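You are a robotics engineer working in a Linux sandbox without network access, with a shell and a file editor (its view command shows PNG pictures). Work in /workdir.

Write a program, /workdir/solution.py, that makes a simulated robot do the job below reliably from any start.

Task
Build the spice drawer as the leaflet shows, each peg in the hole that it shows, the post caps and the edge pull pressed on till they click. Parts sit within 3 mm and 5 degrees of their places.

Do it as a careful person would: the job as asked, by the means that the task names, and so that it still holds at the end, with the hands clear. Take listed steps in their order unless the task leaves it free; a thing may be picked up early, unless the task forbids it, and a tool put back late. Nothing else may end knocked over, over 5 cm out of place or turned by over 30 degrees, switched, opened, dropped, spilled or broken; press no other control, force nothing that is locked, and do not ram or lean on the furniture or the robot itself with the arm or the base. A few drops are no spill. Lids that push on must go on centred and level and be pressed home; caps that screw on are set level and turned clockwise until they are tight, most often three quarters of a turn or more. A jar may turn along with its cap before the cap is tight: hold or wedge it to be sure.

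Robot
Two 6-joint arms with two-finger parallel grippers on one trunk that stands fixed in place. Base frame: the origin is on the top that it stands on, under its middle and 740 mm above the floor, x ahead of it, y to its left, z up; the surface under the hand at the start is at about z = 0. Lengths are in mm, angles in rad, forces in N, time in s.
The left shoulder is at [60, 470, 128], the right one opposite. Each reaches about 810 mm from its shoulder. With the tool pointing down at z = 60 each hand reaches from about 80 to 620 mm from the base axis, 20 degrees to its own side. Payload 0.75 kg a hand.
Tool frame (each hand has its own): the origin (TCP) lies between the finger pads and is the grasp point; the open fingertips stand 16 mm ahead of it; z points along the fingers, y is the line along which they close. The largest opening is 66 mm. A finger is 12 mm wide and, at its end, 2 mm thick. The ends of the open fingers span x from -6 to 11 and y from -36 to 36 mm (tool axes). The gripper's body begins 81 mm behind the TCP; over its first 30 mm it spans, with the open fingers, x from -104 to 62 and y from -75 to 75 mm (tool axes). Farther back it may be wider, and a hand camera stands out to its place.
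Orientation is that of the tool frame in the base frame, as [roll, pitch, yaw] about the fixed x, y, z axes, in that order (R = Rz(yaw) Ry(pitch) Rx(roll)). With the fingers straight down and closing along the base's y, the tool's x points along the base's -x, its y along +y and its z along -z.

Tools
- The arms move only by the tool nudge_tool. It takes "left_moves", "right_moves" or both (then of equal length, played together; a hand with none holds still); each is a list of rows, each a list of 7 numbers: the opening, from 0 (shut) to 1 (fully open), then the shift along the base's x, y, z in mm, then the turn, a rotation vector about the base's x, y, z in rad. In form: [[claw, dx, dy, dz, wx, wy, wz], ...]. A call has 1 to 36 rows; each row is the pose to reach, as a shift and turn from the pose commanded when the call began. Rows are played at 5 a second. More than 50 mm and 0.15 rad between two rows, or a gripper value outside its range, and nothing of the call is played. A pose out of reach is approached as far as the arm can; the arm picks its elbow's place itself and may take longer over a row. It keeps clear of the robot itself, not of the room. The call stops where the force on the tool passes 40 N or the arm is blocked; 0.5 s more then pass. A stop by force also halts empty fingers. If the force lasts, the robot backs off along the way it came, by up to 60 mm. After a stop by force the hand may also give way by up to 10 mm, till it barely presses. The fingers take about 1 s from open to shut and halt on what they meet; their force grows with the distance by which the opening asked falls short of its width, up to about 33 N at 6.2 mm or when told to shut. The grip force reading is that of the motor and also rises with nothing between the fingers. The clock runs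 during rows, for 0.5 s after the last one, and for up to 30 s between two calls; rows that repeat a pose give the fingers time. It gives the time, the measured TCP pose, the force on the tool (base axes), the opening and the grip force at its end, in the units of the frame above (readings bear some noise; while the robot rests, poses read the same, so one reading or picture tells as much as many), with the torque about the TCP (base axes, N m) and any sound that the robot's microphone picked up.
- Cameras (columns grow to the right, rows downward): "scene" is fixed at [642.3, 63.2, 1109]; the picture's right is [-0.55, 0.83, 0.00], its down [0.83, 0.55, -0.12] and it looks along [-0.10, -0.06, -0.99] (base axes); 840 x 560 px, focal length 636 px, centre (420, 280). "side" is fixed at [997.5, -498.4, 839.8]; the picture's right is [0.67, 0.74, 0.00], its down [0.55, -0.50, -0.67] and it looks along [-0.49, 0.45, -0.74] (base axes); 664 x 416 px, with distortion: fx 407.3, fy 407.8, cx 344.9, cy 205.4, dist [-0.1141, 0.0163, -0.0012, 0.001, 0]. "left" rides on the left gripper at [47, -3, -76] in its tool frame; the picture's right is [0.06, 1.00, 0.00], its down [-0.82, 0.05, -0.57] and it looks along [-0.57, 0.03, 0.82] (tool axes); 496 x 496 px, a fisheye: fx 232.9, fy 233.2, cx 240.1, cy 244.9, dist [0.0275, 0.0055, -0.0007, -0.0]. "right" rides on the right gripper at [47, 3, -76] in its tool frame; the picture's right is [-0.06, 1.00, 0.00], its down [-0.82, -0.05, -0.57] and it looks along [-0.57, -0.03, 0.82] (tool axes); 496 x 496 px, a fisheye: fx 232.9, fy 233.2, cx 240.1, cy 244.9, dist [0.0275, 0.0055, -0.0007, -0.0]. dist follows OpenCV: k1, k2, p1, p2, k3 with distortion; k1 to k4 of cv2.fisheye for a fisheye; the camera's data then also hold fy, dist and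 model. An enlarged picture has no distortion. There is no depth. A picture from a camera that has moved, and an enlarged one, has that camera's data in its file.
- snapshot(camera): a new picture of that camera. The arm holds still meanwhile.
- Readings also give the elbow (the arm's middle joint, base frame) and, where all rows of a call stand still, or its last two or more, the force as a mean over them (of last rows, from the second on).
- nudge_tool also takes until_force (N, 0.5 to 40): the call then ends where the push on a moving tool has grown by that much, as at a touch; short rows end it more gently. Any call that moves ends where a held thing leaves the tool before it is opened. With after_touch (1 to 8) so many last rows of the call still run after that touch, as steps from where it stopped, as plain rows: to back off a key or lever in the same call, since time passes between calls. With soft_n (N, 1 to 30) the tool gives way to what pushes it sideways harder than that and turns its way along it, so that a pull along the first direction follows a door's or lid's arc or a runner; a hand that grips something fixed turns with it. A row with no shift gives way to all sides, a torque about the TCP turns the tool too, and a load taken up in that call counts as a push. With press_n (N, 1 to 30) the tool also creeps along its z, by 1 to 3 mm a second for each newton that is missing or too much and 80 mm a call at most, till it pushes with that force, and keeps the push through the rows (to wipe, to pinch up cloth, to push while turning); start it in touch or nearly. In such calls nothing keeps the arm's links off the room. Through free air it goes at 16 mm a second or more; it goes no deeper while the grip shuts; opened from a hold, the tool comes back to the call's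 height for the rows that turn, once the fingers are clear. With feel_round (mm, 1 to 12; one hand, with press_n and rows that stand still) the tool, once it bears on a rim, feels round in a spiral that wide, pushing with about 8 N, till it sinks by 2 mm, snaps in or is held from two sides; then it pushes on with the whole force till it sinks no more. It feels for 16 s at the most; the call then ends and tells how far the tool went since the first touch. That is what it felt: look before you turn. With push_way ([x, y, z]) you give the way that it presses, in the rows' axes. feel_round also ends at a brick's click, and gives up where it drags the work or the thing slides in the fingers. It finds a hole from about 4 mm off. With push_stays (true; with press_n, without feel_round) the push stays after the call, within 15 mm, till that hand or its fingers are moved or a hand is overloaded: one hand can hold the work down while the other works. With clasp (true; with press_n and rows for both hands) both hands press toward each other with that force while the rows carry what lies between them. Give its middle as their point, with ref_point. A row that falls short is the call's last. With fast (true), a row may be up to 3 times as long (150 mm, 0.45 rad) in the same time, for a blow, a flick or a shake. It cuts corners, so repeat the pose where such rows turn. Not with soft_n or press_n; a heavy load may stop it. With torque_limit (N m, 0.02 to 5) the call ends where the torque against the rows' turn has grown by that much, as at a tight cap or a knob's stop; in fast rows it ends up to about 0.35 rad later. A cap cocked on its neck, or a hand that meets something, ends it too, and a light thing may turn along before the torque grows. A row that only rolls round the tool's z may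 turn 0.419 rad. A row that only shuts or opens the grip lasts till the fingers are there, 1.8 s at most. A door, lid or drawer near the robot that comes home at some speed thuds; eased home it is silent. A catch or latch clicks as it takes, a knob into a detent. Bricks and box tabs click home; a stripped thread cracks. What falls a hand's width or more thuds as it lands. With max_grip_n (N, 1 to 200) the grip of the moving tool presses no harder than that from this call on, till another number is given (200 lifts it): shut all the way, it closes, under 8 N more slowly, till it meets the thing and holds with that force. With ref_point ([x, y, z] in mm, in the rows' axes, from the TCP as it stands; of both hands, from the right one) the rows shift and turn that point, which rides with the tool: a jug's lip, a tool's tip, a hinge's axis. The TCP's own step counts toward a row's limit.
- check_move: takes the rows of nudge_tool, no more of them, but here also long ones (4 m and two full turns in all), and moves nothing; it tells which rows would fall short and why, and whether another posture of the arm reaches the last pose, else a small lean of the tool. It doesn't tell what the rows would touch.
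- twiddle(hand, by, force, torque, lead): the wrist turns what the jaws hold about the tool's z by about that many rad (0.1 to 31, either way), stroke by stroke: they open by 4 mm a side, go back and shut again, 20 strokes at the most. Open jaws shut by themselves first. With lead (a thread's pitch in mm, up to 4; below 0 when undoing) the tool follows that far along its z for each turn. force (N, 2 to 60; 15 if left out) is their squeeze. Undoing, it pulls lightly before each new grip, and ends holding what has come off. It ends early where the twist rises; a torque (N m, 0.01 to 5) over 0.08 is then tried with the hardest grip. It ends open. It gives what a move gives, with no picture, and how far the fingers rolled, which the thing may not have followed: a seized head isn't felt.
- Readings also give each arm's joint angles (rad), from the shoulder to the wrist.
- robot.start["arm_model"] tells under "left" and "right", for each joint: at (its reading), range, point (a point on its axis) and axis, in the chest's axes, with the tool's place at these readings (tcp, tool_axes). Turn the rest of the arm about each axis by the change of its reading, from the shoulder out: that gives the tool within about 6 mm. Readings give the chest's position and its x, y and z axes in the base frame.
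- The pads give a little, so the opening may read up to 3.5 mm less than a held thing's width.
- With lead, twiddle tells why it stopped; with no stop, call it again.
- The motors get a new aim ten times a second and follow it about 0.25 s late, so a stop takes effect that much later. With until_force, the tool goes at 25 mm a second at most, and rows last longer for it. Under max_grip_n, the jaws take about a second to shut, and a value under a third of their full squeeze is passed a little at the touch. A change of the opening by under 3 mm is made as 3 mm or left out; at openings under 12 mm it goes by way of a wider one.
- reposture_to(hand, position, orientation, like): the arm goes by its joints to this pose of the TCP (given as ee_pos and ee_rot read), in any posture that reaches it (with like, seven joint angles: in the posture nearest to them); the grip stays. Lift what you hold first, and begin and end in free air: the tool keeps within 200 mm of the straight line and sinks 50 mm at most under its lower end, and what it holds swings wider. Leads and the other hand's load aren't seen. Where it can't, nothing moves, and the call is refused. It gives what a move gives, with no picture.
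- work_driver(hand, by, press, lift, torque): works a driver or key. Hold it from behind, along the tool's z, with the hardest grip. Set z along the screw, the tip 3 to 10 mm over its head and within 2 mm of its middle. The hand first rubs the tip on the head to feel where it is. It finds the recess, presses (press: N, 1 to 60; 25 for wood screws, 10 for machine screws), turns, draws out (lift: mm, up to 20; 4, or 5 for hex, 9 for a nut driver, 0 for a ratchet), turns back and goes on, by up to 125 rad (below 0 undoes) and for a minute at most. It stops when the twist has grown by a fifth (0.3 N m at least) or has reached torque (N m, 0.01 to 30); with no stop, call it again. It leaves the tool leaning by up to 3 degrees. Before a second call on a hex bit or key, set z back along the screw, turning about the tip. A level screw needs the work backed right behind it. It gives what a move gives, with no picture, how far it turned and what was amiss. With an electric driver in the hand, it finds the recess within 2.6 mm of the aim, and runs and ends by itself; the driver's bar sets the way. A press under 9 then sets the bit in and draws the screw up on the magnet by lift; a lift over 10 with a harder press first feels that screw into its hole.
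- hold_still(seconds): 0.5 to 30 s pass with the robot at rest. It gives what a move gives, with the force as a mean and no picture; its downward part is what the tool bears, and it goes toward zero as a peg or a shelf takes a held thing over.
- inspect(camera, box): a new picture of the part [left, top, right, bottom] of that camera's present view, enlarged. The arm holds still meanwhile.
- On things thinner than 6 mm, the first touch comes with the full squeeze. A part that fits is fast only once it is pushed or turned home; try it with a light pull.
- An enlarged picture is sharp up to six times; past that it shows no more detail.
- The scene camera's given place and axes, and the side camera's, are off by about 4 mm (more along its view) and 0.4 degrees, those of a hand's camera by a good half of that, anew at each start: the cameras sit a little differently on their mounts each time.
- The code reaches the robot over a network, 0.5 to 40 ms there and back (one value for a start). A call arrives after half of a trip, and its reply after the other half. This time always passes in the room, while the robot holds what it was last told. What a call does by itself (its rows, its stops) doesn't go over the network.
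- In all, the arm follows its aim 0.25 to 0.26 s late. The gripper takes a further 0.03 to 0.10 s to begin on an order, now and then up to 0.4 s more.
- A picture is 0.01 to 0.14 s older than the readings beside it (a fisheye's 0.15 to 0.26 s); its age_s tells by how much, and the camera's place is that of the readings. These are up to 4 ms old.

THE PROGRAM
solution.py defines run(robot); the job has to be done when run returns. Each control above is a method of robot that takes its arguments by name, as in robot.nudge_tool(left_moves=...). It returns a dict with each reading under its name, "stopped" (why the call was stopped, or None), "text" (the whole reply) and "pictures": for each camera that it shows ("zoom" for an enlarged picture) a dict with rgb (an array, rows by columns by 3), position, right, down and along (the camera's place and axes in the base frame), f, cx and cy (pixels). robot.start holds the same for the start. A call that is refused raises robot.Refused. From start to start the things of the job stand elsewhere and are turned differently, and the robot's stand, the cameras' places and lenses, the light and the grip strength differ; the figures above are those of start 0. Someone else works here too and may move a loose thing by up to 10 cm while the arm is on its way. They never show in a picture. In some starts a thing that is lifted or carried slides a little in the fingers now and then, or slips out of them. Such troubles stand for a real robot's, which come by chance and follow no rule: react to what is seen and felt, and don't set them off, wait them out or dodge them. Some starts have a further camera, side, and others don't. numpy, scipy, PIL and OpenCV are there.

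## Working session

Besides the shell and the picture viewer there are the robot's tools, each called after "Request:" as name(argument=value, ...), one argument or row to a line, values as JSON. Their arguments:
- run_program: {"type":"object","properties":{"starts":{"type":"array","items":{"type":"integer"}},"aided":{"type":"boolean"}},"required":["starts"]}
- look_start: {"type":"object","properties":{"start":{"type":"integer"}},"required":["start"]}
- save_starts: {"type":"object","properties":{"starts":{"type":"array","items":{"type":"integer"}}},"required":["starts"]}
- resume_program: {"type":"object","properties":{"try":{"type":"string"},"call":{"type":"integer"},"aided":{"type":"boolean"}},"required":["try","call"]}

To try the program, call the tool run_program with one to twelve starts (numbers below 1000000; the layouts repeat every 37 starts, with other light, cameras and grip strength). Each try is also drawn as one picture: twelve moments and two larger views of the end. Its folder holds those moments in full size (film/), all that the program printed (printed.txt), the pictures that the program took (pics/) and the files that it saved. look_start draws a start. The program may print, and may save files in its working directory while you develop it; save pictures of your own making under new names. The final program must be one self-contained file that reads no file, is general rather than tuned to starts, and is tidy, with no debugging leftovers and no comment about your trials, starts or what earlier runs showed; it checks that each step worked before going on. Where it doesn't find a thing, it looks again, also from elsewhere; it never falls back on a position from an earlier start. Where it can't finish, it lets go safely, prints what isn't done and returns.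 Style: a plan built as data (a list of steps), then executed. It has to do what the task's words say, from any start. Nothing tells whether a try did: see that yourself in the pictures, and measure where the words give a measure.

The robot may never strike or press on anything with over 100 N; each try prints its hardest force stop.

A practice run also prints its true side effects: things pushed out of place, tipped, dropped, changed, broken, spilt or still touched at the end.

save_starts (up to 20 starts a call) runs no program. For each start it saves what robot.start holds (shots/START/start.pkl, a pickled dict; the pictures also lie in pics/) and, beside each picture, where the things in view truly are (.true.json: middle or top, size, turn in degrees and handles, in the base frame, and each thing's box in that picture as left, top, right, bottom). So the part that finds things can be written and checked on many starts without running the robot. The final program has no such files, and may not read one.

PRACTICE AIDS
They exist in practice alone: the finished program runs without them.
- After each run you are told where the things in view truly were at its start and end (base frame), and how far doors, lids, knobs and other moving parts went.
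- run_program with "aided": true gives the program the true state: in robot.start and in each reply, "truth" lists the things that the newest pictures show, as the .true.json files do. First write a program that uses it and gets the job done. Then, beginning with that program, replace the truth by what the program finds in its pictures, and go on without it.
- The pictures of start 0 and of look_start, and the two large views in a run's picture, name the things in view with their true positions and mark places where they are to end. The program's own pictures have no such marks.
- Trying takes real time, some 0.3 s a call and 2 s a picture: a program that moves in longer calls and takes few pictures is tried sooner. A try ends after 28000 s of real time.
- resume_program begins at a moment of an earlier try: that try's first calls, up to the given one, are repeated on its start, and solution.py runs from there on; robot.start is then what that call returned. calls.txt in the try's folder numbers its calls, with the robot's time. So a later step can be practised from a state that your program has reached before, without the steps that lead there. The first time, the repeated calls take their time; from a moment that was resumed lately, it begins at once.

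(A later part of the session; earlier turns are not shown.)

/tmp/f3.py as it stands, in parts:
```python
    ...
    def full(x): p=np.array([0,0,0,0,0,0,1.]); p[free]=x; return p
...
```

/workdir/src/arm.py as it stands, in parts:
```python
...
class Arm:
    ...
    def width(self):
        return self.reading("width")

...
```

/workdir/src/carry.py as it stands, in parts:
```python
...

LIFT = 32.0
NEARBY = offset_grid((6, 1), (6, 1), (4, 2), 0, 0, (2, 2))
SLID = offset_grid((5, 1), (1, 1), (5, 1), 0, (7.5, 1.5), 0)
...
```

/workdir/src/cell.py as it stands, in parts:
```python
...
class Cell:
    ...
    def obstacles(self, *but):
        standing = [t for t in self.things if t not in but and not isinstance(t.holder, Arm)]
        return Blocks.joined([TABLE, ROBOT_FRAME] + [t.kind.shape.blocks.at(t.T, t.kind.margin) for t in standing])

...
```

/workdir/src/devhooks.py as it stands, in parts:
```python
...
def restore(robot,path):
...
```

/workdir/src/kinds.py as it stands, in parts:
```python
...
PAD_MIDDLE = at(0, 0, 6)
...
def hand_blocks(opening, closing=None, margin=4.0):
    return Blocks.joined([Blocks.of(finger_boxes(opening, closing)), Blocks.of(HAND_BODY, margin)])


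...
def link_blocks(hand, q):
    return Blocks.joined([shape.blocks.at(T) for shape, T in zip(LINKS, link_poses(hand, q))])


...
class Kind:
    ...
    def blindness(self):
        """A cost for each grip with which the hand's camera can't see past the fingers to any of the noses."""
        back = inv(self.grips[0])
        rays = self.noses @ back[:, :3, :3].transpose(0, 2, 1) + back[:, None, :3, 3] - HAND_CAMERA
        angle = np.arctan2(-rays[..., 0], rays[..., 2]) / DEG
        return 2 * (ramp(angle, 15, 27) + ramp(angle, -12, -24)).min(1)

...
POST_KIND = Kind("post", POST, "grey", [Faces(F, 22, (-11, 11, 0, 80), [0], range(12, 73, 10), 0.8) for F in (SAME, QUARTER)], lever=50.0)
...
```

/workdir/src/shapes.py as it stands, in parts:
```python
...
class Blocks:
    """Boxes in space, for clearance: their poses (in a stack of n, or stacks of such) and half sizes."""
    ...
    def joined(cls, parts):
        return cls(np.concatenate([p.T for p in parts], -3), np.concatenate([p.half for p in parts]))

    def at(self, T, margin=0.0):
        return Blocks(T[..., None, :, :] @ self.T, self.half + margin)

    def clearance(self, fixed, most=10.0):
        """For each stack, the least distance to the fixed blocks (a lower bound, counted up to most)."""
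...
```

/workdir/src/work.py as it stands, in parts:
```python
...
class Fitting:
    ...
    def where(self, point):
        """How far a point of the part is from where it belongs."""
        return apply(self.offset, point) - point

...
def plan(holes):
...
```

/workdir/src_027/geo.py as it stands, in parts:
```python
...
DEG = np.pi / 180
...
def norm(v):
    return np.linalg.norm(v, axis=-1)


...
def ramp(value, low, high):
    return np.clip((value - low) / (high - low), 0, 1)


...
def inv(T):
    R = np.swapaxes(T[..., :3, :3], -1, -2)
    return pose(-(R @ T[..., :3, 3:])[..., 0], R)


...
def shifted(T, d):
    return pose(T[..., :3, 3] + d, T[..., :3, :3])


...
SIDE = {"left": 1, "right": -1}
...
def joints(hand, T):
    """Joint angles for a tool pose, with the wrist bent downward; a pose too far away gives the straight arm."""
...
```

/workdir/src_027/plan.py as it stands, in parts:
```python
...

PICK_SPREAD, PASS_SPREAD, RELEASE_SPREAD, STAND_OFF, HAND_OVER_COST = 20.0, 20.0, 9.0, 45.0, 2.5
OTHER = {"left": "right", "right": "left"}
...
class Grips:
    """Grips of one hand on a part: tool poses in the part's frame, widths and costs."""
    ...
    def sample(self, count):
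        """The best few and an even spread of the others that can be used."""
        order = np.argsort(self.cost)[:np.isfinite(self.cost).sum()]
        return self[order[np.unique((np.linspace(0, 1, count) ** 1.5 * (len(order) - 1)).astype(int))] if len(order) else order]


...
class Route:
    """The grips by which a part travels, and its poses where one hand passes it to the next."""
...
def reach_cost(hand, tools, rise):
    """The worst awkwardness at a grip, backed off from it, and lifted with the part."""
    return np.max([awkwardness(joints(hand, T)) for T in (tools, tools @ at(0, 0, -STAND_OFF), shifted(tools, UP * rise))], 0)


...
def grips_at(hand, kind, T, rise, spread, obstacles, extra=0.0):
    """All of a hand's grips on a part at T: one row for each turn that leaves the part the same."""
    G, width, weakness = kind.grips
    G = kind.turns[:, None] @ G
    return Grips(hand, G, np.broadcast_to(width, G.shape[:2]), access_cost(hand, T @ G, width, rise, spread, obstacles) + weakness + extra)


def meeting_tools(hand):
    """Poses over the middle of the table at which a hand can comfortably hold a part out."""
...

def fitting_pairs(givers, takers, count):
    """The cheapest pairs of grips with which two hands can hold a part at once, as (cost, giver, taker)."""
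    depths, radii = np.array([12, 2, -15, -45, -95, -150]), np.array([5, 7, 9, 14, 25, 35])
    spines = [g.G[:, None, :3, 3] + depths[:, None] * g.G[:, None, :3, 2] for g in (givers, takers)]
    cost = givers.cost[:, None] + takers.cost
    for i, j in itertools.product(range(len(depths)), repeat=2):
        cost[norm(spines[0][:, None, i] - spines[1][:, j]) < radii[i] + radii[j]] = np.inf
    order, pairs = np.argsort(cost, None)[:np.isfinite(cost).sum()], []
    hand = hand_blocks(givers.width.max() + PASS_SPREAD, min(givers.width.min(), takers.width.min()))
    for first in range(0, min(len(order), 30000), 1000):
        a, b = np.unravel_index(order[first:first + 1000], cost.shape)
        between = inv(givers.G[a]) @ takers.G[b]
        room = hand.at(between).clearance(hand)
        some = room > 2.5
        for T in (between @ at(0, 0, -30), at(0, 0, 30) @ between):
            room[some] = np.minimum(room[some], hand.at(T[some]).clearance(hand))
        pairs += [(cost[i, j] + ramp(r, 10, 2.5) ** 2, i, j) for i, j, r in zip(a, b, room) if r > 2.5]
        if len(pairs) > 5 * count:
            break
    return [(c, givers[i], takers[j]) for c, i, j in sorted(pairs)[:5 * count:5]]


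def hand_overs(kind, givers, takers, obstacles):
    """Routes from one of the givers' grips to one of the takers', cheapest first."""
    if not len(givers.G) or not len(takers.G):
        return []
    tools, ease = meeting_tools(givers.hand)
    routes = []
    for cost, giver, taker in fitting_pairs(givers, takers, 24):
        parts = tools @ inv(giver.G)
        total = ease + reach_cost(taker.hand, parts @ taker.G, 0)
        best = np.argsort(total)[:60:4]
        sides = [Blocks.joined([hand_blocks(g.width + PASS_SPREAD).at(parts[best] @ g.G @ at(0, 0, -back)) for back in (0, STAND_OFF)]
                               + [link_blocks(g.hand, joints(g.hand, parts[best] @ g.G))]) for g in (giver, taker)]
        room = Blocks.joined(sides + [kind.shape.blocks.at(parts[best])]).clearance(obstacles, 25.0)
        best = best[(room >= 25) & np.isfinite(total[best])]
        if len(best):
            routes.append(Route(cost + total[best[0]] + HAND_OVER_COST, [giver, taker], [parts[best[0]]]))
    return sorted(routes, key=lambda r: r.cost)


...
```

```bash
cd /workdir && rm -rf src_033 && cp -r src src_033 && python3 - <<'EOF'
import re
s=open('src/plan.py').read()
s=s.replace("PICK_SPREAD, PASS_SPREAD, RELEASE_SPREAD, STAND_OFF, HAND_OVER_COST = 20.0, 20.0, 9.0, 45.0, 2.5","PICK_SPREAD, PASS_SPREAD, RELEASE_SPREAD, STAND_OFF, HAND_OVER_COST = 20.0, 17.0, 9.0, 45.0, 2.5")
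a=s.index('def fitting_pairs')
s=s[:a]+'''def fitting_pairs(givers, takers, count):
    """The cheapest pairs of grips with which two hands can hold a part at once, as a cost and two indices."""
    depths, radii = np.array([12, 2, -15, -45, -95, -150]), np.array([5, 7, 9, 14, 25, 35])
    spines = [g.G[:, None, :3, 3] + depths[:, None] * g.G[:, None, :3, 2] for g in (givers, takers)]
    cost = givers.cost[:, None] + takers.cost
    for i, j in itertools.product(range(len(depths)), repeat=2):
        cost[norm(spines[0][:, None, i] - spines[1][:, j]) < radii[i] + radii[j]] = np.inf
    order, pairs = np.argsort(cost, None)[:np.isfinite(cost).sum()], []
    giving, taking = (hand_blocks(g.width.max() + spread, g.width.min(), 3.0) for g, spread in ((givers, RELEASE_SPREAD), (takers, PASS_SPREAD)))
    for first in range(0, min(len(order), 30000), 1000):
        a, b = np.unravel_index(order[first:first + 1000], cost.shape)
        between = inv(givers.G[a]) @ takers.G[b]
        room = taking.at(between).clearance(giving)
        some = room > 2.5
        for T in (between @ at(0, 0, -30), at(0, 0, 30) @ between):
            room[some] = np.minimum(room[some], taking.at(T[some]).clearance(giving))
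        pairs += [(cost[i, j] + 2 * ramp(r, 10, 2.5) ** 2, i, j) for i, j, r in zip(a, b, room) if r > 2.5]
        if len(pairs) > 5 * count:
            break
    return sorted(pairs)[:5 * count:1 + min(4, len(pairs) // count)]


def hand_overs(kind, givers, tails, obstacles):
    """Routes that begin with one of the givers' grips and go on, by a hand-over, with one of the tails."""
    if not len(givers.G) or not tails:
        return []
    takers = Grips(OTHER[givers.hand], *map(np.array, zip(*[(r.grips[0].G, r.grips[0].width, r.cost) for r in tails])))
    tools, ease = meeting_tools(givers.hand)
    routes = []
    for cost, i, j in fitting_pairs(givers, takers, 24):
        parts = tools @ inv(givers.G[i])
        total = ease + reach_cost(takers.hand, parts @ takers.G[j], 0)
        best = np.argsort(total)[:60:4]
        sides = [Blocks.joined([hand_blocks(g.width + PASS_SPREAD).at(parts[best] @ g.G @ at(0, 0, -back)) for back in (0, STAND_OFF)]
                               + [link_blocks(g.hand, joints(g.hand, parts[best] @ g.G))]) for g in (givers[i], takers[j])]
        room = Blocks.joined(sides + [kind.shape.blocks.at(parts[best])]).clearance(obstacles, 25.0)
        best = best[(room >= 25) & np.isfinite(total[best])]
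        if len(best):
            routes.append(Route(cost + total[best[0]] + HAND_OVER_COST, [givers[i]] + tails[j].grips, [parts[best[0]]] + tails[j].meetings))
    return routes


def best_route(kind, direct, givers, ends, obstacles, most=3):
    """The cheapest of the direct routes and those with hand-overs from the givers' grips to the ends (as grips_at gives them)."""
    routes, tails, turns = [Route(np.inf, [], [])] + direct, {}, kind.turns[::max(1, len(kind.turns) // 8)]
    for hand in SIDE:
        last = Grips(hand, *kind.grips[:2], ends[hand].cost.min(0)).sample(220)
        tails[hand] = [Route(cost, [Grips(hand, T @ G, width, cost)], []) for T in turns for G, width, cost in zip(last.G, last.width, last.cost)]
    for more in reversed(range(most)):
        for hand, grips in givers.items():
            least = grips.cost.min(initial=np.inf) + min([r.cost for r in tails[OTHER[hand]]], default=np.inf) + HAND_OVER_COST
            if least < min(r.cost for r in routes):
                routes += hand_overs(kind, grips, tails[OTHER[hand]], obstacles)
        if not more or np.isfinite(min(r.cost for r in routes)):
            break
        tails = {hand: hand_overs(kind, Grips(hand, *kind.grips).sample(300), tails[OTHER[hand]], obstacles) for hand in SIDE}
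    return min(routes, key=lambda r: r.cost)


def route_from_rest(kind, T, ends, obstacles, most):
    """The cheapest route for a part that rests at T."""
    direct, givers = [], {}
    for hand in SIDE:
        starts = grips_at(hand, kind, T, LIFT, PICK_SPREAD, obstacles)
        first = starts[starts.cost.argmin(0), np.arange(starts.cost.shape[1])]
        total = first.cost + ends[hand].cost.min(0)
        direct.append(Route(total.min(), [first[total.argmin()]], []))
        givers[hand] = first.sample(220)
    return best_route(kind, direct, givers, ends, obstacles, most)
'''
s=s.replace("PICK_SPREAD, PASS_SPREAD, RELEASE_SPREAD, STAND_OFF, HAND_OVER_COST = 20.0, 17.0, 9.0, 45.0, 2.5","PICK_SPREAD, PASS_SPREAD, RELEASE_SPREAD = 20.0, 17.0, 9.0\nSTAND_OFF, LIFT, HAND_OVER_COST = 45.0, 32.0, 2.5")
open('src/plan.py','w').write(s)
s=open('src/carry.py').read()
s=s.replace("LIFT = 32.0\n","")
open('src/carry.py','w').write(s)
EOF
cat > /tmp/r.py <<'EOF'
from rp import *
cell,ex=restore(None,'runs/027_start1/cp_07.pkl'); step=plan(ex['holes'])[7]
goal=cell.board.T@step.place
ends={h:grips_at(h,step.kind,goal,step.rise,RELEASE_SPREAD,cell.obstacles(),step.kind.blindness()) for h in SIDE}
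part=[t for t in cell.things if t.kind is POST_KIND and not t.fitted][0]; ob=cell.obstacles(part)
d=lambda G:('z%.0f h%.0f p%.0f r%d'%((G@PAD_MIDDLE)[2,3],np.arctan2(G[1,2],G[0,2])/DEG,np.arccos(-G[2,2])/DEG,G[2,0]>0))
for dy in (-54,0,54,108):
  t=time.time(); r=route_from_rest(step.kind,shifted(part.T,(0,dy,0)),ends,ob,3); print(dy,r.cost,[(g.hand,d(g.G)) for g in r.grips],time.time()-t)
EOF
./py /tmp/r.py
```

```text
-54 inf [] 0.972670316696167
0 inf [] 0.9787266254425049
54 6.762892858790562 [('left', 'z42 h-90 p75 r0'), ('right', 'z72 h0 p45 r1')] 0.24155187606811523
108 6.6402872085804985 [('left', 'z42 h-90 p75 r0'), ('right', 'z72 h0 p45 r1')] 0.24605703353881836
```

```bash
cd /workdir && cat >> /tmp/r.py <<'EOF'
import builtins
fp=fitting_pairs
def fitting_pairs(g,t,c):
    p=fp(g,t,c); print('  pairs',g.hand,len(g.G),len(t.G),len(p),[(round(float(c),1),d(g.G[i]),d(t.G[j])) for c,i,j in p[:24:6]]); return p
ho=hand_overs
def hand_overs(*a):
    r=ho(*a); print('  ->',len(r)); return r
r=route_from_rest(step.kind,part.T,ends,ob,3)
EOF
./py /tmp/r.py | tail -n +5
```

```text
(no output)
```

```bash
cd /workdir && sed -i 's/^from rp import \*/exec(open("\/workdir\/rp.py").read())/' /tmp/r.py && ./py /tmp/r.py | tail -n +5
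```

```text
  pairs left 198 47 0 []
  -> 0
  pairs left 297 47 24 [(0.3, 'z12 h90 p165 r0', 'z42 h0 p38 r0'), (0.4, 'z12 h-90 p150 r1', 'z42 h0 p45 r0'), (0.5, 'z32 h90 p142 r0', 'z62 h0 p45 r0'), (0.5, 'z12 h90 p150 r0', 'z52 h0 p45 r0')]
  -> 24
  -> 0
  -> 0
  pairs right 297 24 24 [(3.0, 'z52 h180 p23 r1', 'z22 h-90 p112 r1'), (3.0, 'z42 h0 p45 r1', 'z12 h90 p98 r0'), (3.1, 'z42 h-90 p45 r1', 'z12 h90 p98 r0'), (3.1, 'z52 h180 p75 r0', 'z12 h-90 p105 r0')]
  -> 24
  pairs left 198 24 0 []
  -> 0
```

```bash
cd /workdir && python3 - <<'EOF'
s=open('src/plan.py').read()
a=s.index('def fitting_pairs'); b=s.index('def hand_overs')
s=s[:a]+'''def fitting_pairs(givers, takers, count):
    """For the cheapest givers' grips, the best of the takers' that can hold the part at the same time: a cost and two indices."""
    depths, radii = np.array([12, 2, -15, -45, -95, -150]), np.array([5, 7, 9, 14, 25, 35])
    spines = [g.G[:, None, :3, 3] + depths[:, None] * g.G[:, None, :3, 2] for g in (givers, takers)]
    cost = givers.cost[:, None] + takers.cost
    for i, j in itertools.product(range(len(depths)), repeat=2):
        cost[norm(spines[0][:, None, i] - spines[1][:, j]) < radii[i] + radii[j]] = np.inf
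    giving, taking = (hand_blocks(g.width.max() + spread, g.width.min(), 3.0) for g, spread in ((givers, RELEASE_SPREAD), (takers, PASS_SPREAD)))
    best, partner = np.full(len(cost), np.inf), np.zeros(len(cost), int)
    for _ in range(40):
        cost[cost >= np.minimum(best[:, None], np.sort(best)[:count][-1])] = np.inf
        a, b = np.unravel_index(np.argsort(cost, None)[:min(800, np.isfinite(cost).sum())], cost.shape)
        if not len(a):
            break
        between = inv(givers.G[a]) @ takers.G[b]
        room = taking.at(between).clearance(giving)
        some = room > 2.5
        for T in (between @ at(0, 0, -30), at(0, 0, 30) @ between):
            room[some] = np.minimum(room[some], taking.at(T[some]).clearance(giving))
        for i, j, total in zip(a, b, np.where(room > 2.5, cost[a, b] + 2 * ramp(room, 10, 2.5) ** 2, np.inf)):
            if total < best[i]:
                best[i], partner[i] = total, j
        cost[a, b] = np.inf
    return [(best[i], i, partner[i]) for i in np.argsort(best)[:count] if np.isfinite(best[i])]


'''+s[b:]
s=s.replace("def hand_overs(kind, givers, tails, obstacles):","def hand_overs(kind, givers, tails, obstacles, count=30):").replace("fitting_pairs(givers, takers, 24)","fitting_pairs(givers, takers, count)")
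s=s.replace("Grips(hand, *kind.grips).sample(300), tails[OTHER[hand]], obstacles)","Grips(hand, *kind.grips).sample(120), tails[OTHER[hand]], obstacles, 120)")
open('src/plan.py','w').write(s)
EOF
./py /tmp/r.py
```

```text
-54 8.769949688988945 [('left', 'z32 h-90 p60 r0'), ('right', 'z72 h90 p38 r0'), ('left', 'z12 h180 p82 r0'), ('right', 'z42 h0 p38 r0')] 2.577164649963379
0 8.700790680263239 [('left', 'z22 h-90 p52 r0'), ('right', 'z72 h90 p68 r1'), ('left', 'z12 h180 p82 r0'), ('right', 'z42 h0 p38 r0')] 2.5841119289398193
54 6.762892858790562 [('left', 'z42 h-90 p75 r0'), ('right', 'z72 h0 p45 r1')] 0.2013566493988037
108 6.6402872085804985 [('left', 'z42 h-90 p75 r0'), ('right', 'z72 h0 p45 r1')] 0.21079730987548828
  pairs left 198 47 0 []
  -> 0
  pairs left 120 47 57 [(0.3, 'z12 h90 p165 r1', 'z42 h0 p38 r0'), (0.5, 'z12 h180 p150 r1', 'z52 h0 p38 r0'), (0.5, 'z32 h-90 p165 r0', 'z62 h0 p45 r0'), (0.5, 'z32 h-90 p105 r0', 'z62 h0 p45 r0')]
  -> 57
  -> 0
  -> 0
  pairs right 120 57 93 [(3.0, 'z42 h0 p23 r1', 'z12 h180 p82 r0'), (3.0, 'z42 h90 p82 r1', 'z12 h0 p120 r1'), (3.1, 'z52 h180 p82 r1', 'z12 h0 p120 r1'), (3.3, 'z62 h180 p0 r0', 'z12 h180 p82 r0')]
  -> 93
  pairs left 198 93 30 [(6.2, 'z22 h-90 p52 r0', 'z72 h90 p68 r1'), (6.6, 'z42 h90 p30 r0', 'z12 h180 p150 r1'), (6.6, 'z42 h-90 p8 r1', 'z12 h180 p150 r1'), (6.6, 'z42 h-90 p15 r0', 'z12 h180 p150 r1')]
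  -> 30
```

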